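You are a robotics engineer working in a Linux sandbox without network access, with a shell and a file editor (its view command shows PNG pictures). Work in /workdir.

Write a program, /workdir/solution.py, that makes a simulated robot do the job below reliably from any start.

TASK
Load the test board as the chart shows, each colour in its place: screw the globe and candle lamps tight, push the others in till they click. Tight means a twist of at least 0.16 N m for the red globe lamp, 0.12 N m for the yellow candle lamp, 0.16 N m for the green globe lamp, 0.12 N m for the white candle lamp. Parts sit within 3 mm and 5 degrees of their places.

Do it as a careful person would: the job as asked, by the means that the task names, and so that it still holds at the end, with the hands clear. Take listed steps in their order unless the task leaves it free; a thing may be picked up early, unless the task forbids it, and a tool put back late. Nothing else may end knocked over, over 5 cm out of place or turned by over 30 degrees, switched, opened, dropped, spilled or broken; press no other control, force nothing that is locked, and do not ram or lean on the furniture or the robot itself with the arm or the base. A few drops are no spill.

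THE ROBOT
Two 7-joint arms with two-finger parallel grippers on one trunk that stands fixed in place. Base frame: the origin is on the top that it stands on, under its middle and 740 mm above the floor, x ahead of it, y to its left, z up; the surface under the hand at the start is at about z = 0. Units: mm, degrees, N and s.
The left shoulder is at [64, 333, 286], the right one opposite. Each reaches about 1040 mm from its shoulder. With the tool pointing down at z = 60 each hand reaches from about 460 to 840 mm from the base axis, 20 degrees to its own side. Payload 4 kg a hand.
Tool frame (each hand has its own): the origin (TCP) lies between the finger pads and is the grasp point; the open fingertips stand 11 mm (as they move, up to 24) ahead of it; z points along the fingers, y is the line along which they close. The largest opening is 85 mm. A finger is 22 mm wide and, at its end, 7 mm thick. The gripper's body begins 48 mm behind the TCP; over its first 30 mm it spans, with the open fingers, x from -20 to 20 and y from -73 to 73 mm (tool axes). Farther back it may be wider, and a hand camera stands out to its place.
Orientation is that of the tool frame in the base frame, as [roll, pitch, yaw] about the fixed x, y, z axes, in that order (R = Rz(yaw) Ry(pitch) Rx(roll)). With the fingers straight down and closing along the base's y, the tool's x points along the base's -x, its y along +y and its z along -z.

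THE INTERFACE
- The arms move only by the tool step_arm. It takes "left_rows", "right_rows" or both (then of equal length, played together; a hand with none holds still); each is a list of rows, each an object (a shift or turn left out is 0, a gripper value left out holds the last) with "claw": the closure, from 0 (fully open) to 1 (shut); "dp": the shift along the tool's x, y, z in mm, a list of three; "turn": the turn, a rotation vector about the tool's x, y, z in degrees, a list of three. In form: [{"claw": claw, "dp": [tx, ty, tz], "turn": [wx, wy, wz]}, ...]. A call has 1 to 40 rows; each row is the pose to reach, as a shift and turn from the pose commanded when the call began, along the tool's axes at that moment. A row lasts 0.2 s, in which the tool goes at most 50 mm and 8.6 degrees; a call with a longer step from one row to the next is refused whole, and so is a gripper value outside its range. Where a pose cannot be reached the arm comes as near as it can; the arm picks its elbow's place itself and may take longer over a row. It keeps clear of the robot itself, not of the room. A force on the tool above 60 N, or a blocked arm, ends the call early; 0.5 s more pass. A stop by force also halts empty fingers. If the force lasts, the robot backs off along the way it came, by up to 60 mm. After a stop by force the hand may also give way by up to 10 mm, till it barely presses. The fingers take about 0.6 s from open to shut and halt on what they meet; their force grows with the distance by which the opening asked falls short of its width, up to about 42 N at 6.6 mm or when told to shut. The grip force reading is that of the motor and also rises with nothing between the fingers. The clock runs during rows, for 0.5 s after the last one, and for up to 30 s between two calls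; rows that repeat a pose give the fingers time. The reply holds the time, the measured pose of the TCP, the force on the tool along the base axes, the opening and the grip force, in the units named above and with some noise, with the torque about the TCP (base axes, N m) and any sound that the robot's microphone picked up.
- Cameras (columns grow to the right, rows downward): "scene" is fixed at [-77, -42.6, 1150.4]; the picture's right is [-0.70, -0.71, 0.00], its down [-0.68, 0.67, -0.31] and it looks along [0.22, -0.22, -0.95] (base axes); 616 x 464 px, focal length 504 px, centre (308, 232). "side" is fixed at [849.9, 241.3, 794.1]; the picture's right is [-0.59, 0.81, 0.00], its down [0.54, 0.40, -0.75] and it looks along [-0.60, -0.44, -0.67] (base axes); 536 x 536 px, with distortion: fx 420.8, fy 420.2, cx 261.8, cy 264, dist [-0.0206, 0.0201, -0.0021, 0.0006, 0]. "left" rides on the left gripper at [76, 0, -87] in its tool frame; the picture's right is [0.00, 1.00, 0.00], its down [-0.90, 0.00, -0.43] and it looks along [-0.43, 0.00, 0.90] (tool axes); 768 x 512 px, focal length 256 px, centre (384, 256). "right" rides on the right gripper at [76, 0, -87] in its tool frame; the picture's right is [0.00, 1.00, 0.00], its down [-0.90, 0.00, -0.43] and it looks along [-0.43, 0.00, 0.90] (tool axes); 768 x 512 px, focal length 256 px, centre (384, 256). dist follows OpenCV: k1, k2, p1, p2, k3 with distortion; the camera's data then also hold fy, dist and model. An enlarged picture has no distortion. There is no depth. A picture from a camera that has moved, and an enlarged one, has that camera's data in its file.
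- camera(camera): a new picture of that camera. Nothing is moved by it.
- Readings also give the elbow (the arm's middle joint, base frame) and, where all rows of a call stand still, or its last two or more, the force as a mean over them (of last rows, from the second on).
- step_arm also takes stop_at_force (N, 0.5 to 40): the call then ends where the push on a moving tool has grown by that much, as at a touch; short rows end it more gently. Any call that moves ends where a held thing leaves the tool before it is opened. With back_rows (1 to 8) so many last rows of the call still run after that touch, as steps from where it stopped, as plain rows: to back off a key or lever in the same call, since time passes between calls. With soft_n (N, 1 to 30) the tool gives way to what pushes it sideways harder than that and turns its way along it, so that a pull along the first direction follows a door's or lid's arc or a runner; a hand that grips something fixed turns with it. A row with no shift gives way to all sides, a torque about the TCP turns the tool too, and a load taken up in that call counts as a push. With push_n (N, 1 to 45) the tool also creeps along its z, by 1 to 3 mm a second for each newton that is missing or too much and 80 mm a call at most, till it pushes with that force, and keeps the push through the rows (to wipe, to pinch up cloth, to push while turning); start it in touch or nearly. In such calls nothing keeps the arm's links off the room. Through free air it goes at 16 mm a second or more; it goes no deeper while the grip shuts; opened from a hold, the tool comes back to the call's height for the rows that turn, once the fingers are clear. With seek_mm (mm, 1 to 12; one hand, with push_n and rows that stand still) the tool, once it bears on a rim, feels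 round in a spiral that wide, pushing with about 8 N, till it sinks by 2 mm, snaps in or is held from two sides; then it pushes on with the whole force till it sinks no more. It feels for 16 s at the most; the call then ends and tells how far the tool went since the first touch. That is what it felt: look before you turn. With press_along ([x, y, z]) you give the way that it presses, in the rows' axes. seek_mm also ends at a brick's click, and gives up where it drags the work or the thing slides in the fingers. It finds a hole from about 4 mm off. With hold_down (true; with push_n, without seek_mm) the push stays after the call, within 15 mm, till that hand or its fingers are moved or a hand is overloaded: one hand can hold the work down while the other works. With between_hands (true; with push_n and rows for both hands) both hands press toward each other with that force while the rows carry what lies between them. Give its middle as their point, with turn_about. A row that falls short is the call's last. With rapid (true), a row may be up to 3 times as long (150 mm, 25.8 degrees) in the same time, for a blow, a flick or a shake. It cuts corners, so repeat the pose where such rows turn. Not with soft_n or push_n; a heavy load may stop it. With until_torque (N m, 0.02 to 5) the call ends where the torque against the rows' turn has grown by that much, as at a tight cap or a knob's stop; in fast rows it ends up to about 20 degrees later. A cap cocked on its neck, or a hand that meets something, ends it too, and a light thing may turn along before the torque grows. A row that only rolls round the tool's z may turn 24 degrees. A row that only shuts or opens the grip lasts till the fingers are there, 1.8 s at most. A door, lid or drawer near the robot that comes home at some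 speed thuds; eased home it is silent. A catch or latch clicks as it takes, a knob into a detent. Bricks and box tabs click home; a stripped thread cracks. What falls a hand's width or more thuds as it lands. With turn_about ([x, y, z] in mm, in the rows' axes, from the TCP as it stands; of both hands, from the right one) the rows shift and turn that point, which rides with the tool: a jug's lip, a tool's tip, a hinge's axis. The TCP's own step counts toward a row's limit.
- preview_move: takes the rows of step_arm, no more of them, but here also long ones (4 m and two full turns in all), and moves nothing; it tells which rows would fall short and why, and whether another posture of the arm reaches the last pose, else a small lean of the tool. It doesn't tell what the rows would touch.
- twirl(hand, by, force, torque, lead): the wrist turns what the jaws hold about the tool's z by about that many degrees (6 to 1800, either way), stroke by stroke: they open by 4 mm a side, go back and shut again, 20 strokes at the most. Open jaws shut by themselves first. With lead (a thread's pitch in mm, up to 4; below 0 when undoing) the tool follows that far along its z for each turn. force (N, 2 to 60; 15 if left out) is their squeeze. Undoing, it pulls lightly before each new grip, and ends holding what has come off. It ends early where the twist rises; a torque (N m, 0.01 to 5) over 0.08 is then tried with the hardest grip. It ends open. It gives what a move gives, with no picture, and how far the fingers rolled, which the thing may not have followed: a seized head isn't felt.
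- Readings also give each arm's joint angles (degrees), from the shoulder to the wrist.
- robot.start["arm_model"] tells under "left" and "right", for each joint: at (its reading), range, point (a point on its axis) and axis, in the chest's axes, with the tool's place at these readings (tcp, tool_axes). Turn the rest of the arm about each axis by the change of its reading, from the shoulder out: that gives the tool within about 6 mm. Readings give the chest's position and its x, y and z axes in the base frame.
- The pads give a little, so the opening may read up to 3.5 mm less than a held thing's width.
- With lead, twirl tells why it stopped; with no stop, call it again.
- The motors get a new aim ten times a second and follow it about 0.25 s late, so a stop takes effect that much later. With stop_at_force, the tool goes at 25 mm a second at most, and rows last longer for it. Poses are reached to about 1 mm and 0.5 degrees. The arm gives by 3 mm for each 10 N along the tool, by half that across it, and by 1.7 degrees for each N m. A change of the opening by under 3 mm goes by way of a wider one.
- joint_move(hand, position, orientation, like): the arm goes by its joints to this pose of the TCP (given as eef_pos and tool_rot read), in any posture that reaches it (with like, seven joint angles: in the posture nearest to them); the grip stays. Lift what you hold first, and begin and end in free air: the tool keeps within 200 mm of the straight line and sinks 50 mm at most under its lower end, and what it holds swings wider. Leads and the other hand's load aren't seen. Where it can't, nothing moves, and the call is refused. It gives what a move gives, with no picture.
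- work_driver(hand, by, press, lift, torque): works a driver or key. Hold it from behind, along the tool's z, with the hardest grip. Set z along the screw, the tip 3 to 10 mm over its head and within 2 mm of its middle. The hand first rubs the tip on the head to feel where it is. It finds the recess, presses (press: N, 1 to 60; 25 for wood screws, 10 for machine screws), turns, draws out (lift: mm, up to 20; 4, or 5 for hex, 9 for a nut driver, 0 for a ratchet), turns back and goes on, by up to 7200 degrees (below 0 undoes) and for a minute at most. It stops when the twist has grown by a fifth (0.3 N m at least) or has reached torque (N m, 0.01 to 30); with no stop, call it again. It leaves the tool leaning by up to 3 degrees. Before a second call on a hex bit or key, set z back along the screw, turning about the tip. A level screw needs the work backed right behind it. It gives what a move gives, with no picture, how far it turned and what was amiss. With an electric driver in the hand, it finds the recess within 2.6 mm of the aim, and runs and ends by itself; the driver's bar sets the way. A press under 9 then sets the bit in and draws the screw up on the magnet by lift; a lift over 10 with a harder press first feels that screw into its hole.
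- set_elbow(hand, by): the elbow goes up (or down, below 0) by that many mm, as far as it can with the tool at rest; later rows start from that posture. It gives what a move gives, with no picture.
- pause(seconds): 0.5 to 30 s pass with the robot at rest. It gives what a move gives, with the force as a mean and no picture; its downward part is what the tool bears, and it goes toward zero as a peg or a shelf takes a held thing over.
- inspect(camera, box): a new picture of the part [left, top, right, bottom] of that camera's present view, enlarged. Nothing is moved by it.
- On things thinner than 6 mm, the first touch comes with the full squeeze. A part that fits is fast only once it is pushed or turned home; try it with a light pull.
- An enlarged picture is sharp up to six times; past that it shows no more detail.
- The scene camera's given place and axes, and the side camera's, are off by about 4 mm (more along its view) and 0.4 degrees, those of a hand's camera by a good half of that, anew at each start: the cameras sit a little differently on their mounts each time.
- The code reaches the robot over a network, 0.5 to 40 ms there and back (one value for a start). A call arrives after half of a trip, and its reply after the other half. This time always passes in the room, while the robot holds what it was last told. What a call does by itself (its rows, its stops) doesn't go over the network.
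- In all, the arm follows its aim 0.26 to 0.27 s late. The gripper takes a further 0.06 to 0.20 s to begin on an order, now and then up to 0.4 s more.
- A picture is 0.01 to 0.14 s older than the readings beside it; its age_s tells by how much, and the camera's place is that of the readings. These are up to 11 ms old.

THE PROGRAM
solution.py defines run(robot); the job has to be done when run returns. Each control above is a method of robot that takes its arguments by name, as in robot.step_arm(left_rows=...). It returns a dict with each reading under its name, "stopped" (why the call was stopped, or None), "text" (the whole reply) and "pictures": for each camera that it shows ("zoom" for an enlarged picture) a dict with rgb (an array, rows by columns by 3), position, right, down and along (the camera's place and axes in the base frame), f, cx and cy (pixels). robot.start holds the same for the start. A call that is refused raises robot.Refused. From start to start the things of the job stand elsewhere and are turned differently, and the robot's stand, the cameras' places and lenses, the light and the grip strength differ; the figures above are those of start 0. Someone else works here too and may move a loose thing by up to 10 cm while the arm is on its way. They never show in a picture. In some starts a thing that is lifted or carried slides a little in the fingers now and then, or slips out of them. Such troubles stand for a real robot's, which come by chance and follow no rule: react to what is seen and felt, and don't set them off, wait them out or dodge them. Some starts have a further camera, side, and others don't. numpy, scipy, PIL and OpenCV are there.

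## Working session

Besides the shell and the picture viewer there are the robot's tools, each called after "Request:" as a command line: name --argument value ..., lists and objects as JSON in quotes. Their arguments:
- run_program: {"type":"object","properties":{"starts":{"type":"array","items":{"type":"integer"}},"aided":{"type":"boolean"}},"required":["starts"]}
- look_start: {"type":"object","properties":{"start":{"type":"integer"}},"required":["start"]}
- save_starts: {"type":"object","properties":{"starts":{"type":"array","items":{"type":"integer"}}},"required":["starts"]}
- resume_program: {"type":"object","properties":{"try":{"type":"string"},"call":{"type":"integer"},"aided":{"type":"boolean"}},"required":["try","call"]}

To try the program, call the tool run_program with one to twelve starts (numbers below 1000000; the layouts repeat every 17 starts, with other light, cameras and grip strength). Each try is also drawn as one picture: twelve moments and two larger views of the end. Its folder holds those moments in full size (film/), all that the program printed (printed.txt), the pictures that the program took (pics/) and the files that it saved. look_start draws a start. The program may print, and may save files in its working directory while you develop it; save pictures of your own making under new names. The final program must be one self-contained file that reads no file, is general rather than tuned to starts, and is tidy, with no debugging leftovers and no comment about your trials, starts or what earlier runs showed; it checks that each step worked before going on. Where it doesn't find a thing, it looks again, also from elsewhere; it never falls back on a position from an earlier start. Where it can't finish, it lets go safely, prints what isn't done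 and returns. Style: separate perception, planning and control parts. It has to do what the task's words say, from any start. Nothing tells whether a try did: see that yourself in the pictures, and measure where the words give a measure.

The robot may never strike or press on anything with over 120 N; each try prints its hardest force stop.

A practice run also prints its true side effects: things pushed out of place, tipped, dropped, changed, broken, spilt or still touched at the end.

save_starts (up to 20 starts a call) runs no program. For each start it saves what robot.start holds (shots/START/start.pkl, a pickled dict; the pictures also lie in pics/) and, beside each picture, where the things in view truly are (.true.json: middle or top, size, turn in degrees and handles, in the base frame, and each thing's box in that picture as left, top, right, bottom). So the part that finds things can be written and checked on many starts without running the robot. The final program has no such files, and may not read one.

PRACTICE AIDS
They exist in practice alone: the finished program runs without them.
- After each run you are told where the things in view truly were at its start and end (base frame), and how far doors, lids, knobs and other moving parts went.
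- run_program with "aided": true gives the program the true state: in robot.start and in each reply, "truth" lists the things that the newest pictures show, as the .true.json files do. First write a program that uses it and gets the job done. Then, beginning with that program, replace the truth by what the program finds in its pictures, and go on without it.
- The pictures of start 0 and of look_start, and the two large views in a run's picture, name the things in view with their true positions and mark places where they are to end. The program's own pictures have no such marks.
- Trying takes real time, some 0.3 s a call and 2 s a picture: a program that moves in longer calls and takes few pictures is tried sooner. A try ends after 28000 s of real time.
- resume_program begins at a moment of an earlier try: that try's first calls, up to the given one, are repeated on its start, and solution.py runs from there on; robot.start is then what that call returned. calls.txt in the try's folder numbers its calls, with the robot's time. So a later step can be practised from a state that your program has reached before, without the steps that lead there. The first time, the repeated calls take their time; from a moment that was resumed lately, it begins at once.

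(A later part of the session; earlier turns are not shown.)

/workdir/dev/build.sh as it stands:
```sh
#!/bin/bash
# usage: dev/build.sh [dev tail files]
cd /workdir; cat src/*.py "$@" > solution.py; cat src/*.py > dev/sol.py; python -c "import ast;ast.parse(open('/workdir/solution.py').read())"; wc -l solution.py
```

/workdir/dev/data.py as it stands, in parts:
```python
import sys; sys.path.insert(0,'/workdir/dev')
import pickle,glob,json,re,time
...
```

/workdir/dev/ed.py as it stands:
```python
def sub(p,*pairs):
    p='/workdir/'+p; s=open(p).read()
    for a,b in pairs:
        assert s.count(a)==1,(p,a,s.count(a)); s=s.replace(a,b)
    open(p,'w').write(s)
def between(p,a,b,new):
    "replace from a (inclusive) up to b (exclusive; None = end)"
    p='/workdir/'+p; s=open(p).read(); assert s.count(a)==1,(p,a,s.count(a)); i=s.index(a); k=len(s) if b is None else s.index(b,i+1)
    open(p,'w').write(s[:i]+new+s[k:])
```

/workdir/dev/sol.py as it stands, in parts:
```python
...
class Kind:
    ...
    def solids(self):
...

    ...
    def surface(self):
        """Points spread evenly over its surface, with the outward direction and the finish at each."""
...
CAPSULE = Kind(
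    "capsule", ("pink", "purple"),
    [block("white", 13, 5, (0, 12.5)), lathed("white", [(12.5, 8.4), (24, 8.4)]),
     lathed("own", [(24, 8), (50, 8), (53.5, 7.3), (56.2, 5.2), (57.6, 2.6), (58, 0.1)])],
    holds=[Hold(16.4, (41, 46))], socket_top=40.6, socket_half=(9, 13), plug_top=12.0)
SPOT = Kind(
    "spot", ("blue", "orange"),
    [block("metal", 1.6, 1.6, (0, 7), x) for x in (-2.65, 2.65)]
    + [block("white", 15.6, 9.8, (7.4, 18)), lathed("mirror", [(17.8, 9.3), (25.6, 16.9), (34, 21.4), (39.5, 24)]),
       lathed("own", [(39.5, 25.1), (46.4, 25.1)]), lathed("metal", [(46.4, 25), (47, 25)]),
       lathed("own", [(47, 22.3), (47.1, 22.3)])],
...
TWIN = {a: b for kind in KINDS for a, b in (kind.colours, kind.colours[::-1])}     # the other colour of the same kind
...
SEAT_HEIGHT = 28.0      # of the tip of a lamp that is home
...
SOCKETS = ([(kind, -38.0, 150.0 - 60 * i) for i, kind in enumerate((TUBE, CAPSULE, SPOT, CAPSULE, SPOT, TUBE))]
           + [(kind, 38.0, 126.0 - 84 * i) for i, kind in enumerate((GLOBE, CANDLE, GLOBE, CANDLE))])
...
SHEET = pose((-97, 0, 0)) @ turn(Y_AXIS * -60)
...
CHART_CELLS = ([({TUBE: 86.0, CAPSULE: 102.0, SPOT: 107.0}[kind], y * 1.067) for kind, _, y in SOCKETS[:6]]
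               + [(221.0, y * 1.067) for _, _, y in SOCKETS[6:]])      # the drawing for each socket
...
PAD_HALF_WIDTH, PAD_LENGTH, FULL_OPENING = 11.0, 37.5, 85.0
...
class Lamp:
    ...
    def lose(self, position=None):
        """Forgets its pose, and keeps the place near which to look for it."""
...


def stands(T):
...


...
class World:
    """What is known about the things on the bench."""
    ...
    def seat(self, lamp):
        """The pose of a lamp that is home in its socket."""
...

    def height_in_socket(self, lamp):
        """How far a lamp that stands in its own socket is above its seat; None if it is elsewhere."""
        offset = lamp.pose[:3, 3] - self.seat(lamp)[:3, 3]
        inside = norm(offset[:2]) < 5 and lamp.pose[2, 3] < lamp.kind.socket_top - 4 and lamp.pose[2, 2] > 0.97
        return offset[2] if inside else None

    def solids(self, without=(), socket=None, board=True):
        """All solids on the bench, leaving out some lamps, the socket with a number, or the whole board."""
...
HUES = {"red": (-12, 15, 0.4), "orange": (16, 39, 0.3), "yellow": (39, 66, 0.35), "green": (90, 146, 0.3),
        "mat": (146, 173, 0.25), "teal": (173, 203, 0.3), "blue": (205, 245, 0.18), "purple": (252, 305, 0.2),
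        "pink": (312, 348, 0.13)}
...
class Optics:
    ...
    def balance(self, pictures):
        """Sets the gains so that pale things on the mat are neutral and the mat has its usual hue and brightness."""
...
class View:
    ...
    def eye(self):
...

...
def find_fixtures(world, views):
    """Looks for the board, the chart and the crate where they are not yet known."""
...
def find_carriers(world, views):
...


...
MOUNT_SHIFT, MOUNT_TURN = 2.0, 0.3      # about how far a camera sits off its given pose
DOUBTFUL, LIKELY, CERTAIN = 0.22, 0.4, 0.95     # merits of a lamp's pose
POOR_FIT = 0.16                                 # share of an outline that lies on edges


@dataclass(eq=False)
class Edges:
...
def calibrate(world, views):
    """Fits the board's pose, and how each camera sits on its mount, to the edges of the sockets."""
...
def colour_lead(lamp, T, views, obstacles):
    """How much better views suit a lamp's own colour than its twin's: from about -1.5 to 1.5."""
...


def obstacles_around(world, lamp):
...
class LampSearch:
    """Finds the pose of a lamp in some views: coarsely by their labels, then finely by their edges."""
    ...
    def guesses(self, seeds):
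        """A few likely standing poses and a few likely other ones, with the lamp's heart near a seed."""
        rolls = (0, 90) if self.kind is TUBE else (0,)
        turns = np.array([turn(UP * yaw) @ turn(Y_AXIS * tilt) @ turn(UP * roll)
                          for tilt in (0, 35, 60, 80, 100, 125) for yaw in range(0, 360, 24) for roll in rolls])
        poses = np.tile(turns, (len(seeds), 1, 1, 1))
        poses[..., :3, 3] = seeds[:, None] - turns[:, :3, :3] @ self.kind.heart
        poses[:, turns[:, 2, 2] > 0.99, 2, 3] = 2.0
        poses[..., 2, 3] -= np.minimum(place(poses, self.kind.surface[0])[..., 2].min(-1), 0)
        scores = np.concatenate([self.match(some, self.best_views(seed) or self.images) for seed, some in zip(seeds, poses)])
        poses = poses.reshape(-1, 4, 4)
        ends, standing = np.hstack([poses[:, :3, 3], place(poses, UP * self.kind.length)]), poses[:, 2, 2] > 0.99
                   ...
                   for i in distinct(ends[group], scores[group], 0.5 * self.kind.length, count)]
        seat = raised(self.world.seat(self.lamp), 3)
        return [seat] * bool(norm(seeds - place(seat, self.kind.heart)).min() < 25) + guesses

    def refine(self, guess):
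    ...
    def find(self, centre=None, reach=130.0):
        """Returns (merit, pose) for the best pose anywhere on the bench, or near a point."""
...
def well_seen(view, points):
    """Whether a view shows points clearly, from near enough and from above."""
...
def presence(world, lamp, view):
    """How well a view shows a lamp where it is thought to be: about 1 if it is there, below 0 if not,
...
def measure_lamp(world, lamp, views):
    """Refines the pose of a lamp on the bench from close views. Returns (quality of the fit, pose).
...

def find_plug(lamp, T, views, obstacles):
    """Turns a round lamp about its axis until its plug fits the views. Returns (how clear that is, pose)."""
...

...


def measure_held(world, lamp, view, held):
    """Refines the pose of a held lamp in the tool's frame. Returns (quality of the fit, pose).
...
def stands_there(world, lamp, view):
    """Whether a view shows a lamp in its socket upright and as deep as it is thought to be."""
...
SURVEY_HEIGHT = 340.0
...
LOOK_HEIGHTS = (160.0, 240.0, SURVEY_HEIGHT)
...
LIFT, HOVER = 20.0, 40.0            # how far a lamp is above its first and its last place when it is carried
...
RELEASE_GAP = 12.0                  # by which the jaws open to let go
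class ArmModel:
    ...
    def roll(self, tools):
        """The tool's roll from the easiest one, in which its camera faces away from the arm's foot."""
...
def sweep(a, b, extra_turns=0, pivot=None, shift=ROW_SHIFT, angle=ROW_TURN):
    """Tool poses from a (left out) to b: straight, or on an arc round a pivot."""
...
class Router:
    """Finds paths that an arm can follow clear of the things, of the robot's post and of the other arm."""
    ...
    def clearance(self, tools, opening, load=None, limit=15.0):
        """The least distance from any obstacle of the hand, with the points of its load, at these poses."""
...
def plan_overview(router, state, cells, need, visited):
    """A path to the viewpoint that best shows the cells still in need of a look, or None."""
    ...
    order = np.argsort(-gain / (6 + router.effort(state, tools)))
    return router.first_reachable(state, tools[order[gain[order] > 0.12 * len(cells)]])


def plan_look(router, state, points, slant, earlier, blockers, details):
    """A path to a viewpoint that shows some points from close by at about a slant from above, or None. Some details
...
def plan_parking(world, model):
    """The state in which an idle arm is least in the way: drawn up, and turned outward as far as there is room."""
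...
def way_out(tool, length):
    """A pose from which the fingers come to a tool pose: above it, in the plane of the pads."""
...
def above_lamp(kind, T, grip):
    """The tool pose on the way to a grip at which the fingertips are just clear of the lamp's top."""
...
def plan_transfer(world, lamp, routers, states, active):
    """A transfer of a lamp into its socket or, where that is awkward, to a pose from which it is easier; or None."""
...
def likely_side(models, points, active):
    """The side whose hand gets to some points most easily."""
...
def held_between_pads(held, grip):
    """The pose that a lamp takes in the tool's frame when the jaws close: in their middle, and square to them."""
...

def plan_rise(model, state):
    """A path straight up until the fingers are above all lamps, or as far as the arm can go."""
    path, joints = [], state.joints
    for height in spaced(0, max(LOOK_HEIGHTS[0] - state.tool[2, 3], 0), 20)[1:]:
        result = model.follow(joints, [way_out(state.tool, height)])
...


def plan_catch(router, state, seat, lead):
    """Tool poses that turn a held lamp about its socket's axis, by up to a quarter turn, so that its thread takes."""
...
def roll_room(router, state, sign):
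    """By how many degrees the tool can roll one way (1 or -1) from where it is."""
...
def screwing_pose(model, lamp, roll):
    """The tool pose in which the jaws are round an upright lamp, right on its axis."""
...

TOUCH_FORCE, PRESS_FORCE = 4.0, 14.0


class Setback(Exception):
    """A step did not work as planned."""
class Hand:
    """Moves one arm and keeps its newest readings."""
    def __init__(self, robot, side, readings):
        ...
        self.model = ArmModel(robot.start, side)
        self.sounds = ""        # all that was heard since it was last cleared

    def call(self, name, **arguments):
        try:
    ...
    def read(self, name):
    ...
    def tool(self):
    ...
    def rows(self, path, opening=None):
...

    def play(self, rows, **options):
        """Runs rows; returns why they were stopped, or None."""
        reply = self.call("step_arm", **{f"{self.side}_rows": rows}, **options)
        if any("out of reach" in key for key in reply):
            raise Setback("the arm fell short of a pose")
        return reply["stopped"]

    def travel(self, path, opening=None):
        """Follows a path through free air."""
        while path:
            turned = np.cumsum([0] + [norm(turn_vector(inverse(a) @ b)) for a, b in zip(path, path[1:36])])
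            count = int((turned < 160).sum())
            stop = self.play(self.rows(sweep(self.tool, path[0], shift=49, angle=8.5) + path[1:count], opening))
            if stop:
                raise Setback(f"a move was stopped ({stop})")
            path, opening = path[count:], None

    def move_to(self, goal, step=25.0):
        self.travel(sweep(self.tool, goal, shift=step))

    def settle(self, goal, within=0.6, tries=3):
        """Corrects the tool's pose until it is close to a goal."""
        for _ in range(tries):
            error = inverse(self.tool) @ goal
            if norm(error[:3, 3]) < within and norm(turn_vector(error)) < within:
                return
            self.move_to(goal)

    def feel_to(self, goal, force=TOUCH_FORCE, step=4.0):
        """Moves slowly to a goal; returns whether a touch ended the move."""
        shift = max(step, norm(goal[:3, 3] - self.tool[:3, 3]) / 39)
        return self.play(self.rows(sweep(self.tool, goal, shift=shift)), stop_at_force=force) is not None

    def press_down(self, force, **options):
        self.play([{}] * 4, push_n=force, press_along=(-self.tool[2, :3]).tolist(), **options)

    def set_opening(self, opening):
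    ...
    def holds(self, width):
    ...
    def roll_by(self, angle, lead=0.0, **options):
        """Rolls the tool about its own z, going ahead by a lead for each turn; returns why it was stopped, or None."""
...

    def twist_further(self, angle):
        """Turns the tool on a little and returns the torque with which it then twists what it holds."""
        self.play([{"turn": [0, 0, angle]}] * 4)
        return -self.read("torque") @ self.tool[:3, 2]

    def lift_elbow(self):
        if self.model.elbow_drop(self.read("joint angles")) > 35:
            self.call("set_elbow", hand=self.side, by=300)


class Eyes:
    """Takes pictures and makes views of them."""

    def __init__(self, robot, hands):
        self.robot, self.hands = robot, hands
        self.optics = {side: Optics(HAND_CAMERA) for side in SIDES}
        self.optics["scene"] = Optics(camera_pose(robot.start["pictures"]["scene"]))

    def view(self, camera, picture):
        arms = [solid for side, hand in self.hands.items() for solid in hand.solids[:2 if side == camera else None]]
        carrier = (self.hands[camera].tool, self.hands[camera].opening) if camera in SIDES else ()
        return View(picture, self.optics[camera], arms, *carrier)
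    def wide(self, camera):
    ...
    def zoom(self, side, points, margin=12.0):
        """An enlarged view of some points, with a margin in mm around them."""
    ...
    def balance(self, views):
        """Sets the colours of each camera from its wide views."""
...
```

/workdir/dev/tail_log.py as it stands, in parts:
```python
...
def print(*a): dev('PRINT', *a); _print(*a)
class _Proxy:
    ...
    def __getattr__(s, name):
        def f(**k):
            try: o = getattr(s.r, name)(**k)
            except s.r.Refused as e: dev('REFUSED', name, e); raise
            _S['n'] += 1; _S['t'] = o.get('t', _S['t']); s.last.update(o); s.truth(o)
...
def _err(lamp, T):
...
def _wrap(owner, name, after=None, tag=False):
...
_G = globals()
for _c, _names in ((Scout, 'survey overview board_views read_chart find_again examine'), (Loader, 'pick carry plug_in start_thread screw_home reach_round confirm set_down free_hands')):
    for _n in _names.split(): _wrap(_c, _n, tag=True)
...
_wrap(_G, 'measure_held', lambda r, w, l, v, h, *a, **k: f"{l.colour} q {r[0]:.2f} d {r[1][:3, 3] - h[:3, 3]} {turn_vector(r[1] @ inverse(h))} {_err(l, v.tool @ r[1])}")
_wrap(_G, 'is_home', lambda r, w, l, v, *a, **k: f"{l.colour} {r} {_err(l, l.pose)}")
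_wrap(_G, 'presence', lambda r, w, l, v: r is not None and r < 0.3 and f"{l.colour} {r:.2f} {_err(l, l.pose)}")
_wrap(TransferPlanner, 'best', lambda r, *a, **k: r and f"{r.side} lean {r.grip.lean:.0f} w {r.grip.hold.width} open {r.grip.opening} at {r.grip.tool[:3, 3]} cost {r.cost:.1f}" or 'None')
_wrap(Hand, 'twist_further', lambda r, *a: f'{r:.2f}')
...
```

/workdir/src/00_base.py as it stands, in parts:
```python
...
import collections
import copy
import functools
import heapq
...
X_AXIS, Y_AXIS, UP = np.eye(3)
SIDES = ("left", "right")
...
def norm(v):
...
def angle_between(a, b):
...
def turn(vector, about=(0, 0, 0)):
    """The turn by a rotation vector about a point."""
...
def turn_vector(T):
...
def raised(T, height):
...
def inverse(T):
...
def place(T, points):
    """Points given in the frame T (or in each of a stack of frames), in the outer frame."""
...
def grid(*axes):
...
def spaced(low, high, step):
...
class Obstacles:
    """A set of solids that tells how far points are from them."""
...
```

```bash
cd /workdir/dev; cat > /tmp/e4.py <<'EOF'
import sys; sys.path.insert(0,'/workdir/dev')
from ed import *
between('src/60_control.py','    def play(self, rows','    def move_to(','''    def play(self, rows, **options):
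        """Runs rows; returns why they were stopped, or None."""
        return self.call("step_arm", **{f"{self.side}_rows": rows}, **options)["stopped"]

    def travel(self, path, opening=None):
        """Follows a path through free air."""
        while path:
            turned = np.cumsum([0] + [norm(turn_vector(inverse(a) @ b)) for a, b in zip(path, path[1:30])])
            count = int((turned < 160).sum())
            stop = self.play(self.rows(sweep(self.tool, path[0], shift=49, angle=8.5) + path[1:count], opening))
            if stop:
                raise Setback(f"a move was stopped ({stop})")
            if not self.is_at(path[count - 1], 12.0):
                self.stuck = True
                raise Setback("the arm fell short of a pose")
            path, opening = path[count:], None

    def is_at(self, goal, within):
        """Whether the tool is within so many mm and degrees of a pose."""
        error = inverse(self.tool) @ goal
        return max(norm(error[:3, 3]), norm(turn_vector(error))) < within

    def rise(self, height=LOOK_HEIGHTS[0]):
        """Takes the fingers straight up until they are above all lamps, or as far as the arm can go."""
        path = plan_rise(self.model, self.state, height)
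        if path and (stop := self.play(self.rows(path))):
            raise Setback(f"a move was stopped ({stop})")

    def swing_to(self, state):
        """Moves the arm by its joints to a state high above the bench."""
        angles = Rotation.from_matrix(state.tool[:3, :3]).as_euler("xyz", degrees=True)
        self.call("joint_move", hand=self.side, position=state.tool[:3, 3].tolist(), orientation=angles.tolist(),
                  like=state.joints.tolist())
        self.stuck = False

''')
between('src/60_control.py','    def settle(','    def press_down(','''    def settle(self, goal, within=0.6, tries=3):
        """Corrects the tool's pose until it is close to a goal."""
        for _ in range(tries):
            if not self.is_at(goal, within):
                self.move_to(goal)

    def feel_to(self, goal, force=TOUCH_FORCE, step=4.0):
        """Moves slowly to a goal, or until it touches something; returns by how many mm it falls short."""
        shift = max(step, norm(goal[:3, 3] - self.tool[:3, 3]) / 38)
        self.play(self.rows(sweep(self.tool, goal, shift=shift)), stop_at_force=force)
        return norm(goal[:3, 3] - self.tool[:3, 3])

''')
sub('src/60_control.py',('''        self.sounds = ""        # all that was heard since it was last cleared
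''','''        self.sounds = ""        # all that was heard since it was last cleared
        self.stuck = False      # whether its posture kept it from following a path
'''),
('TOUCH_FORCE, PRESS_FORCE = 4.0, 14.0','''TOUCH_FORCE, PRESS_FORCE = 4.0, 14.0
SCREWING_SQUEEZE = 4.5      # mm; with this grip the pads slip on a lamp before it is overtightened'''))
sub('src/48_sockets.py',('''def plan_rise(model, state):
    """A path straight up until the fingers are above all lamps, or as far as the arm can go."""
''','''def plan_rise(model, state, top):
    """A path straight up to some height, or as far as the arm can go."""
'''),('max(LOOK_HEIGHTS[0] - state.tool[2, 3], 0)','max(top - state.tool[2, 3], 0)'))
sub('src/44_looks.py',('gain[order] > 0.12 * len(cells)','gain[order] > 0.06 * len(cells)'))
sub('src/26_lamps.py',('''        seat = raised(self.world.seat(self.lamp), 3)
        return [seat] * bool(norm(seeds - place(seat, self.kind.heart)).min() < 25) + guesses
''','''        known = [T for T in (self.lamp.pose, raised(self.world.seat(self.lamp), 3)) if T is not None]
        return [T for T in known if norm(seeds - place(T, self.kind.heart)).min() < 25] + guesses
'''))
sub('src/24_fit.py',('''POOR_FIT = 0.16                                 # share of an outline that lies on edges
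''','''POOR_FIT = 0.16                                 # share of an outline that lies on edges
ABSENT = -0.3                                   # how well a view suits a lamp that is not there
CLEAR_PLUG = 4.5                                # by how much the best turn of a plug outdoes the others
'''))
EOF
python /tmp/e4.py
cat > ../src/70_scout.py <<'EOF'
# ======================================================================================
# The job
# ======================================================================================

class Cell:
    """The robot with what it knows of its bench."""

    def __init__(self, robot):
        readings = dict(robot.start)
        self.hands = {side: Hand(robot, side, readings) for side in SIDES}
        self.models = {side: hand.model for side, hand in self.hands.items()}
        self.eyes = Eyes(robot, self.hands)
        self.world = World([model.column for model in self.models.values()])
        self.active = None      # the side of the hand at work

    def other(self, hand):
        return self.hands[SIDES[hand.side == SIDES[0]]]

    def router(self, hand, without=(), socket=None):
        return Router(self.world, hand.model, self.other(hand).solids, without, socket)

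    def park(self, hand):
        """Draws an arm up and out of the way."""
        goal = plan_parking(self.world, hand.model)
        if hand.is_at(goal.tool, 20.0) and not hand.stuck:
            return
        route = None if hand.stuck else self.router(hand).route(hand.state, goal.tool)
        if route:
            hand.travel(route[0])
        else:
            hand.rise(SURVEY_HEIGHT)
            hand.swing_to(goal)

    def engage(self, side):
        """Parks the other arm and returns the hand that is to work."""
        hand, self.active = self.hands[side], side
        self.park(self.other(hand))
        hand.lift_elbow()
        return hand

    def nearest_hand(self, points):
        return self.engage(likely_side(self.models, points, self.active))


class Scout:
    """Moves the cameras about to find the things on the bench and to measure them."""

    def __init__(self, cell):
        self.cell, self.world, self.eyes = cell, cell.world, cell.eyes
        self.visited = []

    def survey(self):
        """Finds the board, reads the chart and finds the lamps."""
        for hand in self.cell.hands.values():
            hand.rise(SURVEY_HEIGHT)
        views = [self.eyes.wide(camera) for camera in self.eyes.optics]
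        self.eyes.balance(views)
        find_fixtures(self.world, views)
        views += self.overview(self.bench_cells())
        self.eyes.balance(views)
        find_fixtures(self.world, views)
        if self.world.board is None or self.world.chart is None:
            raise Setback("the board and its chart were not found")
        find_carriers(self.world, views)
        views += self.board_views()
        calibrate(self.world, views)
        self.read_chart(views)
        for lamp in sorted(self.world.lamps, key=lambda lamp: (lamp.colour not in HUES, lamp.colour)):
            merit, T = LampSearch(self.world, lamp, views).find()
            lamp.pose = T if merit > DOUBTFUL else None

    def bench_cells(self):
        middle, half = (0, 700) if self.world.board is None else (self.world.board[1, 3], 520)
        return grid(spaced(60, 560, 60), middle + spaced(-half, half, 60), [30])

    def overview(self, cells, close=False):
        """Yields views from new places until each of some cells has been shown about three times."""
        need = np.full(len(cells), 3.0)
        distances = {side: norm(cells - model.foot) for side, model in self.cell.models.items()}
        for side in sorted(SIDES, key=lambda side: distances[side].mean()):
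            own = distances[side] < np.minimum(*distances.values()) + 150
            if not own.any() or need[own].mean() < 0.5:
                continue
            hand = self.cell.engage(side)
            for _ in range(6):
                state = replace(hand.state, opening=FULL_OPENING)
                path = plan_overview(self.cell.router(hand), state, cells[own], need[own], self.visited[-12:])
                if not path:
                    break
                hand.travel(path, FULL_OPENING)
                hand.lift_elbow()
                self.visited.append(hand.tool)
                view = self.eyes.zoom(side, cells, 40) if close else self.eyes.wide(side)
                need = np.maximum(need - well_seen(view, cells), 0)
                yield view

    def look(self, hand, points, slant, earlier=(), lamp=None):
        """Brings a hand's camera to where it sees some points, or a lamp's plug, well; returns whether it could."""
        blockers = Obstacles(self.world.solids([lamp]) + self.world.columns + self.cell.other(hand).solids)
        details = plug_points(lamp) if lamp and lamp.kind.plug_top else points
        state = replace(hand.state, opening=FULL_OPENING)
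        path = plan_look(self.cell.router(hand), state, points, slant, earlier, blockers, details)
        hand.travel(path, FULL_OPENING)
        return bool(path)

    def socket_tops(self):
        return place(self.world.board, [(x, y, kind.socket_top + 6) for kind, x, y in SOCKETS])

    def board_views(self):
        """Close views of the sockets from above by both hands, each with its camera turned three ways."""
        tops, views = self.socket_tops(), []
        for side in sorted(SIDES, key=lambda side: side != self.cell.active):
            hand, own = self.cell.engage(side), []
            near = tops[np.argsort(norm(tops - hand.model.foot))[:5]]
            for _ in range(3):
                if self.look(hand, near, 15, own):
                    own.append(self.eyes.zoom(side, near, 30))
            views += own
        return views

    def read_chart(self, views):
        cells = place(self.world.chart @ SHEET, [(x, y, 5) for x, y in CHART_CELLS])
        looks = []
        while not read_chart(self.world, looks or views):
            hand = self.cell.nearest_hand([self.world.board[:3, 3]])
            if len(looks) > 3 or not self.look(hand, cells, 55, looks):
                raise Setback("the chart could not be read")
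            looks.append(self.eyes.zoom(hand.side, cells, 30))

    def find_again(self, lamp):
        """Looks for a lamp near its last place, then farther around, then all over the bench."""
        views = []
        for reach in (130.0, 300.0, None) if lamp.last_seen is not None else (None,):
            centre = reach and lamp.last_seen * (1, 1, 0)
            cells = centre + grid(*[np.linspace(-reach, reach, 5)] * 2, [30]) if reach else self.bench_cells()
            merit, T = 0.0, None
            for view in self.overview(cells, close=True):
                views.append(view)
                if len(views) > 2:
                    merit, T = LampSearch(self.world, lamp, views).find(centre, reach)
                if merit > SURE:
                    break
            if merit > (LIKELY if reach else DOUBTFUL):
                lamp.pose = T
                return
        raise Setback(f"the {lamp} was not found")

    def missing(self, view, lamps):
        """Those of some lamps that a view doesn't show in their places."""
        near = [lamp for lamp in lamps if lamp.pose is not None and norm(lamp.pose[:3, 3] - view.eye) < 500]
        return [lamp for lamp in near if presence(self.world, lamp, view) < ABSENT]

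    def examine(self, hand, lamp):
        """Measures a lamp from close by, from several sides if it lies or has a plug; returns the views."""
        kind, views = lamp.kind, []
        plain = stands(lamp.pose) and not kind.plug_top
        while len(views) < 5 and self.look(hand, lamp.points, 35 if plain else 55, views, lamp):
            if not views:
                self.check_others(self.eyes.wide(hand.side), lamp)
            views.append(self.eyes.zoom(hand.side, lamp.points, 12 if stands(lamp.pose) else 25))
            self.check_presence(lamp, views[-1])
            if len(views) < (1 if plain else 2 if stands(lamp.pose) else 3):
                continue
            if not stands(lamp.pose):
                merit, T = LampSearch(self.world, lamp, views).find(place(lamp.pose, kind.heart), 40.0)
                lamp.pose = T if merit > DOUBTFUL else lamp.pose
            self.measure(lamp, views)
            if not kind.plug_top:
                break
            clearness, lamp.pose = find_plug(lamp, lamp.pose, views, obstacles_around(self.world, lamp))
            if clearness > CLEAR_PLUG:
                break
        return views

    def check_others(self, view, lamp):
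        """Makes sure that the other loose lamps are still where the paths take them to be."""
        moved = self.missing(view, [other for other in self.world.lamps
                                    if other is not lamp and not other.done and other.tries < 3])
        for other in moved:
            other.tries += 1
            other.lose()
        if moved:
            raise Setback(f"the {moved[0]} is no longer where it was")

    def check_presence(self, lamp, view):
        if self.missing(view, [lamp]):
            lamp.lose()
            raise Setback(f"the {lamp} is no longer where it was")

    def measure(self, lamp, views):
        """Refines a lamp's pose, and makes sure that it is the lamp of that colour."""
        quality, T = measure_lamp(self.world, lamp, views)
        if quality < POOR_FIT:
            lamp.lose()
            raise Setback(f"the {lamp} could not be measured")
        if colour_lead(lamp, T, views, obstacles_around(self.world, lamp)) < -0.4:
            twin = self.world.twin(lamp)
            twin.pose, lamp.pose, lamp.last_seen = twin.pose if twin.done else T, None, None
            raise Setback(f"the {twin} was taken for the {lamp}")
        lamp.pose = T

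    def check_board(self):
        """Looks over the board once more and forgets the lamps that are not in their sockets after all."""
        tops = self.socket_tops()
        hand = self.cell.nearest_hand(tops)
        if self.look(hand, tops + UP * 40, 15):
            for lamp in self.missing(self.eyes.zoom(hand.side, tops + UP * 40, 40), self.world.lamps):
                lamp.tries += 1
                lamp.lose()


EOF
cat > ../src/74_loader.py <<'EOF'
@dataclass(eq=False)
class Load:
    """A lamp in a hand."""
    hand: Hand
    lamp: Lamp
    hold: Hold
    held: np.ndarray        # the lamp's pose in the tool's frame
    origin: np.ndarray      # where it was picked up

    @property
    def pose(self):
        return self.hand.tool @ self.held

    def tool_for(self, T):
        return T @ inverse(self.held)


class Loader:
    """Puts lamps into their sockets."""

    def __init__(self, cell, scout):
        self.cell, self.scout, self.world, self.eyes = cell, scout, cell.world, cell.eyes
        self.load = None

    def advance(self, lamp):
        """Does the next step for a lamp. A setback may leave it anywhere on the way."""
        if lamp.pose is None:
            self.scout.find_again(lamp)
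            height = self.world.height_in_socket(lamp)
            if height is not None:
                lamp.done, lamp.threaded = lamp.felt_home and height < 4, bool(lamp.kind.lead) and stands(lamp.pose)
                lamp.pose = raised(self.world.seat(lamp), max(height, 0)) if lamp.done or lamp.threaded else lamp.pose
        elif lamp.threaded:
            self.screw_home(lamp)
        else:
            self.bring(lamp)

    def bring(self, lamp):
        """Takes a lamp to its socket, or to a place from which it can be taken there."""
        lamp.felt_home = False
        hand = self.cell.nearest_hand([lamp.pose[:3, 3], self.world.seat(lamp)[:3, 3]])
        views = self.scout.examine(hand, lamp)
        parked = {side: model.solids(plan_parking(self.world, model).joints) for side, model in self.cell.models.items()}
        routers = {side: Router(self.world, self.cell.models[side], parked[other], [lamp], lamp.socket)
                   for side, other in (SIDES, SIDES[::-1])}
        states = {side: hand.state for side, hand in self.cell.hands.items()}
        transfer = plan_transfer(self.world, lamp, routers, states, hand.side)
        if not transfer:
            raise Setback(f"no way was found to move the {lamp}")
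        self.pick(self.cell.engage(transfer.side), lamp, transfer.grip, views)
        if not transfer.into_socket:
            lamp.tries += 1
            self.set_down(transfer.target)
            return
        self.carry(transfer.target, lamp.socket)
        if lamp.kind.lead:
            self.start_thread(transfer.target)
        else:
            self.plug_in(transfer.target)

    def go(self, hand, router, goal, load=None, opening=None):
        route = router.route(replace(hand.state, opening=opening or hand.opening), goal, load)
        if not route:
            raise Setback("no clear way was found")
        hand.travel(route[0], opening)

    def pick(self, hand, lamp, grip, views):
        """Comes down on a lamp, measuring it again on the way, closes the jaws on it and lifts it."""
        planned = lamp.pose @ grip.tool

        def measure_again():
            views.append(self.eyes.zoom(hand.side, lamp.points))
            self.scout.check_presence(lamp, views[-1])
            self.scout.measure(lamp, views)
            change = inverse(planned) @ lamp.pose @ grip.tool
            if norm(change[:3, 3]) > 6 or norm(turn_vector(change)) > 10:
                raise Setback(f"the {lamp} is not quite where it was")

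        self.go(hand, self.cell.router(hand), above_lamp(lamp.kind, lamp.pose, grip), opening=grip.opening)
        measure_again()
        hand.settle(above_lamp(lamp.kind, lamp.pose, grip), within=1.5, tries=1)
        if hand.feel_to(lamp.pose @ grip.tool) > 4:
            raise Setback(f"the hand met something on its way to the {lamp}")
        measure_again()
        hand.settle(lamp.pose @ grip.tool, within=0.8, tries=2)
        held = inverse(hand.tool) @ lamp.pose
        hand.set_opening(0)
        if not hand.holds(grip.hold.width):
            hand.set_opening(grip.opening)
            lamp.lose()
            raise Setback(f"the fingers did not close on the {lamp} as they should")
        self.load = Load(hand, lamp, grip.hold, held_between_pads(held, grip), lamp.pose)
        if hand.feel_to(way_out(hand.tool, LIFT), force=12) > 6:
            self.check_grip()
            self.let_go(lamp.pose)
            lamp.lose()
            raise Setback(f"the {lamp} did not come free")
        self.look_at_load()

    def check_grip(self):
        if not self.load.hand.holds(self.load.hold.width):
            raise Setback(f"the {self.load.lamp} is not in the fingers as it should be")

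    def look_at_load(self):
        """Measures how the lamp sits in the fingers."""
        load = self.load
        self.check_grip()
        view = self.eyes.zoom(load.hand.side, place(load.pose, load.lamp.kind.corners), 16)
        quality, held = measure_held(self.world, load.lamp, view, load.held)
        if quality > POOR_FIT:
            load.held = held

    def carry(self, target, socket=None):
        load = self.load
        router = self.cell.router(load.hand, [load.lamp], socket)
        self.go(load.hand, router, raised(load.tool_for(target), HOVER), place(load.held, load.lamp.kind.skin))

    def enter(self, target):
        """Lowers the held lamp toward a pose in its socket until it touches; returns how far above that pose it stops."""
        load = self.load
        self.look_at_load()
        goal = load.tool_for(target)
        above = raised(goal, load.lamp.kind.socket_top - target[2, 3] + 6)
        load.hand.move_to(above)
        load.hand.settle(above)
        load.hand.feel_to(raised(goal, -6), step=2.5)
        self.check_grip()
        return load.pose[2, 3] - target[2, 3]

    def withdraw(self, target):
        hand = self.load.hand
        hand.move_to(raised(hand.tool, target[2, 3] + HOVER - 10 - self.load.pose[2, 3]))

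    def plug_in(self, target):
        """Pushes the held lamp in until it clicks. If it stays on the rim, it feels for the opening, turned a little."""
        hand, lamp = self.load.hand, self.load.lamp
        for yaw, seek in ((0, 0), (0, 3), (9, 0), (-9, 0), (0, 4), (9, 3), (-9, 3), (18, 3), (-18, 3)):
            hand.sounds = ""
            height = self.enter(target @ turn(UP * yaw))
            if height < 3.5 or "snap" in hand.sounds:
                hand.press_down(PRESS_FORCE)
            elif seek:
                hand.press_down(PRESS_FORCE, seek_mm=seek)
            if "snap" in hand.sounds:
                lamp.felt_home = True
                self.let_go(target)
                self.confirm(hand, lamp)
                return
            self.withdraw(target)
        raise Setback(f"the {lamp} did not click in")

    def start_thread(self, target):
        """Sets the held lamp into its socket and turns it so that its thread takes."""
        hand, lamp = self.load.hand, self.load.lamp
        for seek in (0, 4, 4):
            if self.enter(target) > 5 and seek:
                hand.press_down(8, seek_mm=seek)
            if self.load.pose[2, 3] - target[2, 3] <= 5:
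                break
            self.withdraw(target)
        else:
            raise Setback(f"the {lamp} did not go into its socket")
        path = plan_catch(self.cell.router(hand, [lamp], lamp.socket), hand.state, target, lamp.kind.lead)
        if path:
            hand.play(hand.rows(path), until_torque=0.15)
        lamp.threaded = True
        self.let_go(raised(target, -lamp.kind.lead * len(path) / 60))

    def screw_home(self, lamp):
        """Turns a lamp whose thread has taken, stroke by stroke, until it is tight."""
        hand, kind = self.cell.hands[self.cell.active], lamp.kind
        if angle_between(hand.tool[:3, 2], -UP) > 8 or norm(hand.tool[:3, 3] - place(lamp.pose, kind.heart)) > 30:
            hand = self.reach_round(lamp)
        width, router = kind.holds[0].width, self.cell.router(hand, [lamp], lamp.socket)
        for stroke in range(9):
            hand.settle(screwing_pose(hand.model, lamp, hand.model.roll(hand.tool)), within=1.5, tries=1)
            hand.roll_by(-roll_room(router, hand.state, -1))
            hand.settle(screwing_pose(hand.model, lamp, hand.model.roll(hand.tool)), within=0.8, tries=2)
            hand.set_opening(width - SCREWING_SQUEEZE if stroke < 5 else 0)
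            start = hand.model.roll(hand.tool)
            present = hand.holds(width) and hand.opening > width - SCREWING_SQUEEZE + 1
            lamp.felt_home = present and hand.tighten(roll_room(router, hand.state, 1), kind.lead, 2 * kind.tight)
            sunk = kind.lead * (hand.model.roll(hand.tool) - start) / 360
            lamp.pose = raised(lamp.pose, -min(sunk, lamp.pose[2, 3] - SEAT_HEIGHT))
            hand.set_opening(width + RELEASE_GAP)
            if lamp.felt_home:
                lamp.pose = self.world.seat(lamp)
                self.confirm(hand, lamp)
                return
            if not present:
                break
        lamp.lose()
        raise Setback(f"the {lamp} did not get tight")

    def reach_round(self, lamp):
        """Puts the open jaws of a hand round a lamp in its socket, from straight above."""
        self.cell.hands[self.cell.active].rise()
        hand = self.cell.nearest_hand([lamp.pose[:3, 3]])
        opening, router = lamp.kind.holds[0].width + 22, self.cell.router(hand, [lamp], lamp.socket)
        goal = max((screwing_pose(hand.model, lamp, roll) for roll in (-90, -60, -120, -30, 0, 30, 60, 90)),
                   key=lambda tool: router.clearance([tool], opening, limit=6.0))
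        self.go(hand, self.cell.router(hand), raised(goal, 60), opening=opening)
        self.scout.check_presence(lamp, self.eyes.zoom(hand.side, lamp.points))
        hand.settle(raised(goal, 60), within=1.5, tries=1)
        if hand.feel_to(goal) > 4:
            lamp.lose()
            raise Setback(f"the hand met something on its way to the {lamp}")
        return hand

    def let_go(self, T):
        """Opens the jaws on the held lamp, which is now in a pose."""
        load, self.load = self.load, None
        load.lamp.pose = T
        load.hand.set_opening(load.hold.width + RELEASE_GAP)

    def confirm(self, hand, lamp):
        """Takes the hand up, and looks whether the lamp is home in its socket."""
        hand.rise()
        lamp.done = stands_there(self.world, lamp, self.eyes.zoom(hand.side, lamp.points))
        if not lamp.done:
            lamp.lose()
            raise Setback(f"the {lamp} does not look home in its socket")

    def set_down(self, target):
        """Lowers the held lamp onto the bench and lets go of it."""
        hand = self.load.hand
        self.carry(target)
        self.look_at_load()
        goal = self.load.tool_for(target)
        hand.move_to(raised(goal, 10))
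        hand.settle(raised(goal, 10))
        hand.feel_to(raised(goal, -5), force=2.5, step=1.5)
        self.let_go(target)
        hand.rise()

    def recover(self):
        """After a setback: puts down what is held, takes the hands up, and frees an arm that is stuck."""
        load = self.load
        if load and load.hand.holds(load.hold.width):
            with contextlib.suppress(Setback):
                self.set_down(load.origin)
        if self.load:
            self.load = None
            load.lamp.lose(load.hand.tool[:3, 3])
            with contextlib.suppress(Setback):
                if load.hand.opening > 3:
                    load.hand.feel_to(raised(load.hand.tool, -150))
                load.hand.set_opening(load.hold.width + RELEASE_GAP)
        for hand in self.cell.hands.values():
            with contextlib.suppress(Setback):
                hand.rise()
                if hand.stuck:
                    self.cell.park(hand)


EOF
cat > ../src/78_run.py <<'EOF'
MOST_TRIES = 9


def next_lamp(cell):
    """The lamp to work on. Lost ones are found first; threads come before plugs; of each, those that lie come
    first, while the board has most room. A lamp that has given much trouble waits for the others."""
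    def rank(lamp):
        if lamp.pose is None:
            return lamp.tries > 4, -1
        side = likely_side(cell.models, [lamp.pose[:3, 3], cell.world.seat(lamp)[:3, 3]], cell.active)
        return lamp.tries > 4, not lamp.kind.lead, not lamp.threaded, lamp.tries > 2, stands(lamp.pose), side != cell.active

    return min((lamp for lamp in cell.world.lamps if not lamp.done and lamp.tries < MOST_TRIES), key=rank, default=None)


def load_board(cell):
    scout = Scout(cell)
    loader = Loader(cell, scout)

    def attempt(step, *arguments):
        try:
            step(*arguments)
        except Setback as setback:
            print(f"Setback: {setback}.")
            loader.recover()
            return False
        return True

    if any(attempt(scout.survey) for _ in range(4)):
        while lamp := next_lamp(cell):
            if not attempt(loader.advance, lamp):
                lamp.tries += 1
            if not next_lamp(cell):
                attempt(scout.check_board)
    for hand in cell.hands.values():
        attempt(cell.park, hand)


def run(robot):
    cell = Cell(robot)
    load_board(cell)
    left = [str(lamp) for lamp in cell.world.lamps if not lamp.done]
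    print("Not done: " + ", ".join(left) + "." if left else "All lamps are in their sockets.")
EOF
cat > /tmp/e5.py <<'EOF'
import sys; sys.path.insert(0,'/workdir/dev')
from ed import *
sub('src/00_base.py',('import copy\n','import contextlib\nimport copy\n'))
sub('src/24_fit.py',('DOUBTFUL, LIKELY, CERTAIN = 0.22, 0.4, 0.95     # merits of a lamp\'s pose','DOUBTFUL, LIKELY, SURE, CERTAIN = 0.22, 0.4, 0.65, 0.95     # merits of a lamp\'s pose'))
sub('src/15_world.py',('''    def height_in_socket(''','''    def twin(self, lamp):
        return next(other for other in self.lamps if other.colour == TWIN[lamp.colour])

    def height_in_socket('''))
sub('src/28_measure.py',('''def find_plug(''','''def plug_points(lamp):
    points = lamp.kind.surface[0]
    return place(lamp.pose, points[(points[:, 2] > 3) & (points[:, 2] < lamp.kind.plug_top)][:12])


def find_plug('''))
between('src/60_control.py','    def twist_further(','    def lift_elbow(','''    def twist_further(self, angle):
        """Turns the tool on a little and returns the torque with which it then twists what it holds."""
        self.play([{"turn": [0, 0, angle]}] * 4)
        return -self.read("torque") @ self.tool[:3, 2]

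    def tighten(self, angle, lead, torque):
        """Turns what is held by up to an angle, in small steps once it gets snug; returns whether a torque was reached."""
        end, snug = self.model.roll(self.tool) + angle, False
        for _ in range(16):
            left = end - self.model.roll(self.tool)
            if left < 4:
                break
            if not snug:
                snug = self.roll_by(left, lead, until_torque=0.1) is not None
            elif (twist := self.twist_further(3.5)) >= torque:
                return True
            else:
                snug = twist > 0.07
        return False

''')
sub('dev/tail_log.py',
("'pick carry plug_in start_thread screw_home reach_round confirm set_down free_hands'","'pick carry plug_in start_thread screw_home reach_round confirm set_down recover'"),
("'survey overview board_views read_chart find_again examine'","'survey board_views read_chart find_again examine check_board'"),
("_wrap(_G, 'is_home',","_wrap(_G, 'find_plug', lambda r, l, *a: f'{l.colour} {r[0]:.1f} {_err(l, r[1])}')\n_wrap(Hand, 'swing_to', lambda r, s, *a: f'{s.side} {s.tool[:3, 3]}')\n_wrap(_G, 'stands_there',"),
("r is not None and r < 0.3 and","r != 0 and r < 0.1 and"),
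("_wrap(TransferPlanner, 'best', lambda r, *a, **k: r and f\"{r.side} lean","_wrap(_G, 'plan_transfer', lambda r, *a, **k: r and f\"{r.side} {'socket' if r.into_socket else r.target[:3, 3]} lean"),
)
EOF
python /tmp/e5.py; ./build.sh dev/tail_log.py; python - <<'EOF'
import sys; sys.path.insert(0,'/workdir/dev')
from sol import *
for k in (SPOT,CAPSULE):
    l=Lamp(k,k.colours[0],np.eye(4)); print(plug_points(l).round(1))
EOF
sed -n 1,40p p6.py
```

```text
2396 solution.py
[[-3.4  0.3  5.8]
 [ 7.3  4.9  8.6]
 [ 4.9 -4.9  8.4]
 [-7.5  4.9 12.7]
 [ 1.1 -4.9 15.8]
 [-7.8 -4.  10.7]
 [-0.3  4.9  9.9]
 [ 7.7  4.9 15.4]
 [-1.6 -4.9  8.8]
 [ 3.4  0.5  5.9]
 [ 7.8 -0.8 11.7]
 [-7.8  4.1  7.4]]
[[-3.8  2.5  5. ]
 [ 6.   2.5  7.5]
 [-2.1 -2.5 10.2]
 [ 1.7 -2.5  4.7]
 [ 0.3  2.5  8.7]
 [ 4.6 -2.5  9.5]
 [-6.5  0.1  9.5]
 [ 6.5 -1.7  5.2]
 [-4.8 -2.5  6.3]
 [ 0.   2.5  4.8]
 [ 4.5  2.5  3.5]
 [-6.5  0.5  3.1]]
from data import *
from sol import *
def setup(r):
    D=load(r); T=truth(D); V=views_of(D); w=World([ArmModel(D['start'],s).column for s in SIDES])
    w.board,w.chart,w.crate,w.carriers,cor=pickle.load(open(f'/workdir/runs/{r}/w.pkl','rb'))
    for v in V: v.optics.correction=cor[v.cam]
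    return D,T,[v for v in V if v.tag in('s0','s1','s2','s3','s4')],w
def crops(V,c,imgs,lamp=None,P=None,n=5,R=75):
    o=[]
    VV=[(v,im) for v,im in zip(V,imgs) if v.lookup(v.project(np.array([c])))[0]>0]
    for v,im in sorted(VV,key=lambda a:a[0].pixel_size(c))[:n]:
        u=v.project(c); k=190/(2*R/v.pixel_size(c)); M=np.array([[k,0,95-k*u[0]],[0,k,95-k*u[1]]])
        a=cv2.warpAffine(v.rgb,M,(190,190),flags=cv2.INTER_CUBIC); b=cv2.warpAffine(PAL[im],M,(190,190),flags=cv2.INTER_NEAREST)
        if P is not None:
            for pc in lamp.kind.pieces:
                h=cv2.convexHull((((v.project(place(P,pc.corners))-u)*k+95)*16).astype(np.int32)); cv2.polylines(b,[h],True,(255,0,255),1,cv2.LINE_AA,4)
        o+=[a,b]
    return o+[np.zeros((190,190,3),np.uint8)]*(2*n-len(o))
if __name__=='__main__':
    ims=[]
    for a in sys.argv[1:]:
        r,col=a.split(':'); D,T,V,w=setup('009_start'+r)
        for l in w.lamps:
            if l.colour!=col and not T[l.colour].get('tilt'): l.pose=flat_pose(*T[l.colour]['centre'][:2],T[l.colour]['yaw'],T[l.colour]['foot_top_z'][0])
        lamp=[l for l in w.lamps if l.colour==col][0]; S=LampSearch(w,lamp,V); g=S.guesses(); c=np.array(T[col]['centre'])
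        print(a,[(round(s,2),place(P,lamp.kind.heart).round()) for s,P in g],c)
        ims+=crops(V,c,S.images,lamp,g[0][1])
        h=place(g[0][1],lamp.kind.heart)
        if norm(h-c)>50: ims+=crops(V,h,S.images,lamp,g[0][1])
    sheet(ims,'/workdir/v/a.png',10)
```

```bash
cd /workdir/dev; cat > /tmp/e6.py <<'EOF'
import sys; sys.path.insert(0,'/workdir/dev')
from ed import *
sub('src/60_control.py',('SCREWING_SQUEEZE = 4.5 ','SCREWING_SQUEEZE = 3.6 '))
sub('src/74_loader.py',('hand.opening > width - SCREWING_SQUEEZE + 1\n','hand.opening > width - SCREWING_SQUEEZE + 1.2\n'))
sub('src/70_scout.py',('''            twin.pose, lamp.pose, lamp.last_seen = twin.pose if twin.done else T, None, None
''','''            lamp.lose(None if twin.done or twin.pose is None else twin.pose[:3, 3])
            twin.pose = twin.pose if twin.done else T
'''),('''        find_carriers(self.world, views)
        views += self.board_views()
        calibrate(self.world, views)
''','''        views += self.board_views()
        calibrate(self.world, views)
        find_carriers(self.world, views)
'''))
sub('dev/tail_log.py',("            try: o = getattr(s.r, name)(**k)\n","            if _S['t'] > 1500: raise RuntimeError('dev time limit')\n            try: o = getattr(s.r, name)(**k)\n"))
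EOF
python /tmp/e6.py; ./build.sh dev/tail_log.py; cat > undefined.py <<'EOF'
"poor man's pyflakes"
import ast,builtins,sys,re
src=open('/workdir/dev/sol.py').read(); t=ast.parse(src)
defs=set(dir(builtins)); 
for n in ast.walk(t):
    if isinstance(n,(ast.FunctionDef,ast.ClassDef)): defs.add(n.name)
    if isinstance(n,ast.Name) and isinstance(n.ctx,ast.Store): defs.add(n.id)
    if isinstance(n,ast.arg): defs.add(n.arg)
    if isinstance(n,ast.alias): defs.add((n.asname or n.name).split('.')[0])
    if isinstance(n,ast.ExceptHandler) and n.name: defs.add(n.name)
used={n.id for n in ast.walk(t) if isinstance(n,ast.Name) and isinstance(n.ctx,ast.Load)}
attrs={n.attr for n in ast.walk(t) if isinstance(n,ast.Attribute) and isinstance(n.ctx,ast.Load)}
print('undefined',used-defs)
print('unused',sorted(defs-set(dir(builtins))-used-attrs))
own={n.name for n in ast.walk(t) if isinstance(n,ast.FunctionDef)}|{n.attr for n in ast.walk(t) if isinstance(n,ast.Attribute) and isinstance(n.ctx,ast.Store)}|defs
print('odd attrs',sorted({n.attr for n in ast.walk(t) if isinstance(n,ast.Attribute) and not (isinstance(n.value,ast.Name) and n.value.id in('np','cv2','ndimage'))}-own))
print('long',[i+1 for i,l in enumerate(src.split('\n')) if len(l)>120])
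EOF
python undefined.py; cp -r ../src ../bak/src_0300
```

```text
2398 solution.py
undefined set()
unused ['SHEET_X', '_', '__init__', '__str__', 'run']
odd attrs ['Counter', 'Refused', 'append', 'argmax', 'as_euler', 'as_matrix', 'as_rotvec', 'astype', 'cached_property', 'choice', 'clip', 'default_rng', 'dirichlet', 'equations', 'from_euler', 'from_matrix', 'from_rotvec', 'get', 'heapify', 'heappop', 'heappush', 'index', 'inspect', 'islice', 'items', 'join', 'lru_cache', 'mean', 'ndim', 'normal', 'permutations', 'pop', 'prod', 'product', 'ravel', 'reshape', 'shape', 'simplices', 'solve', 'suppress', 'tobytes', 'tolist', 'uniform', 'update']
long [599, 615, 735, 869, 957, 1016, 1426, 1462, 1501, 1583, 1769, 2071, 2147, 2163, 2294]
```

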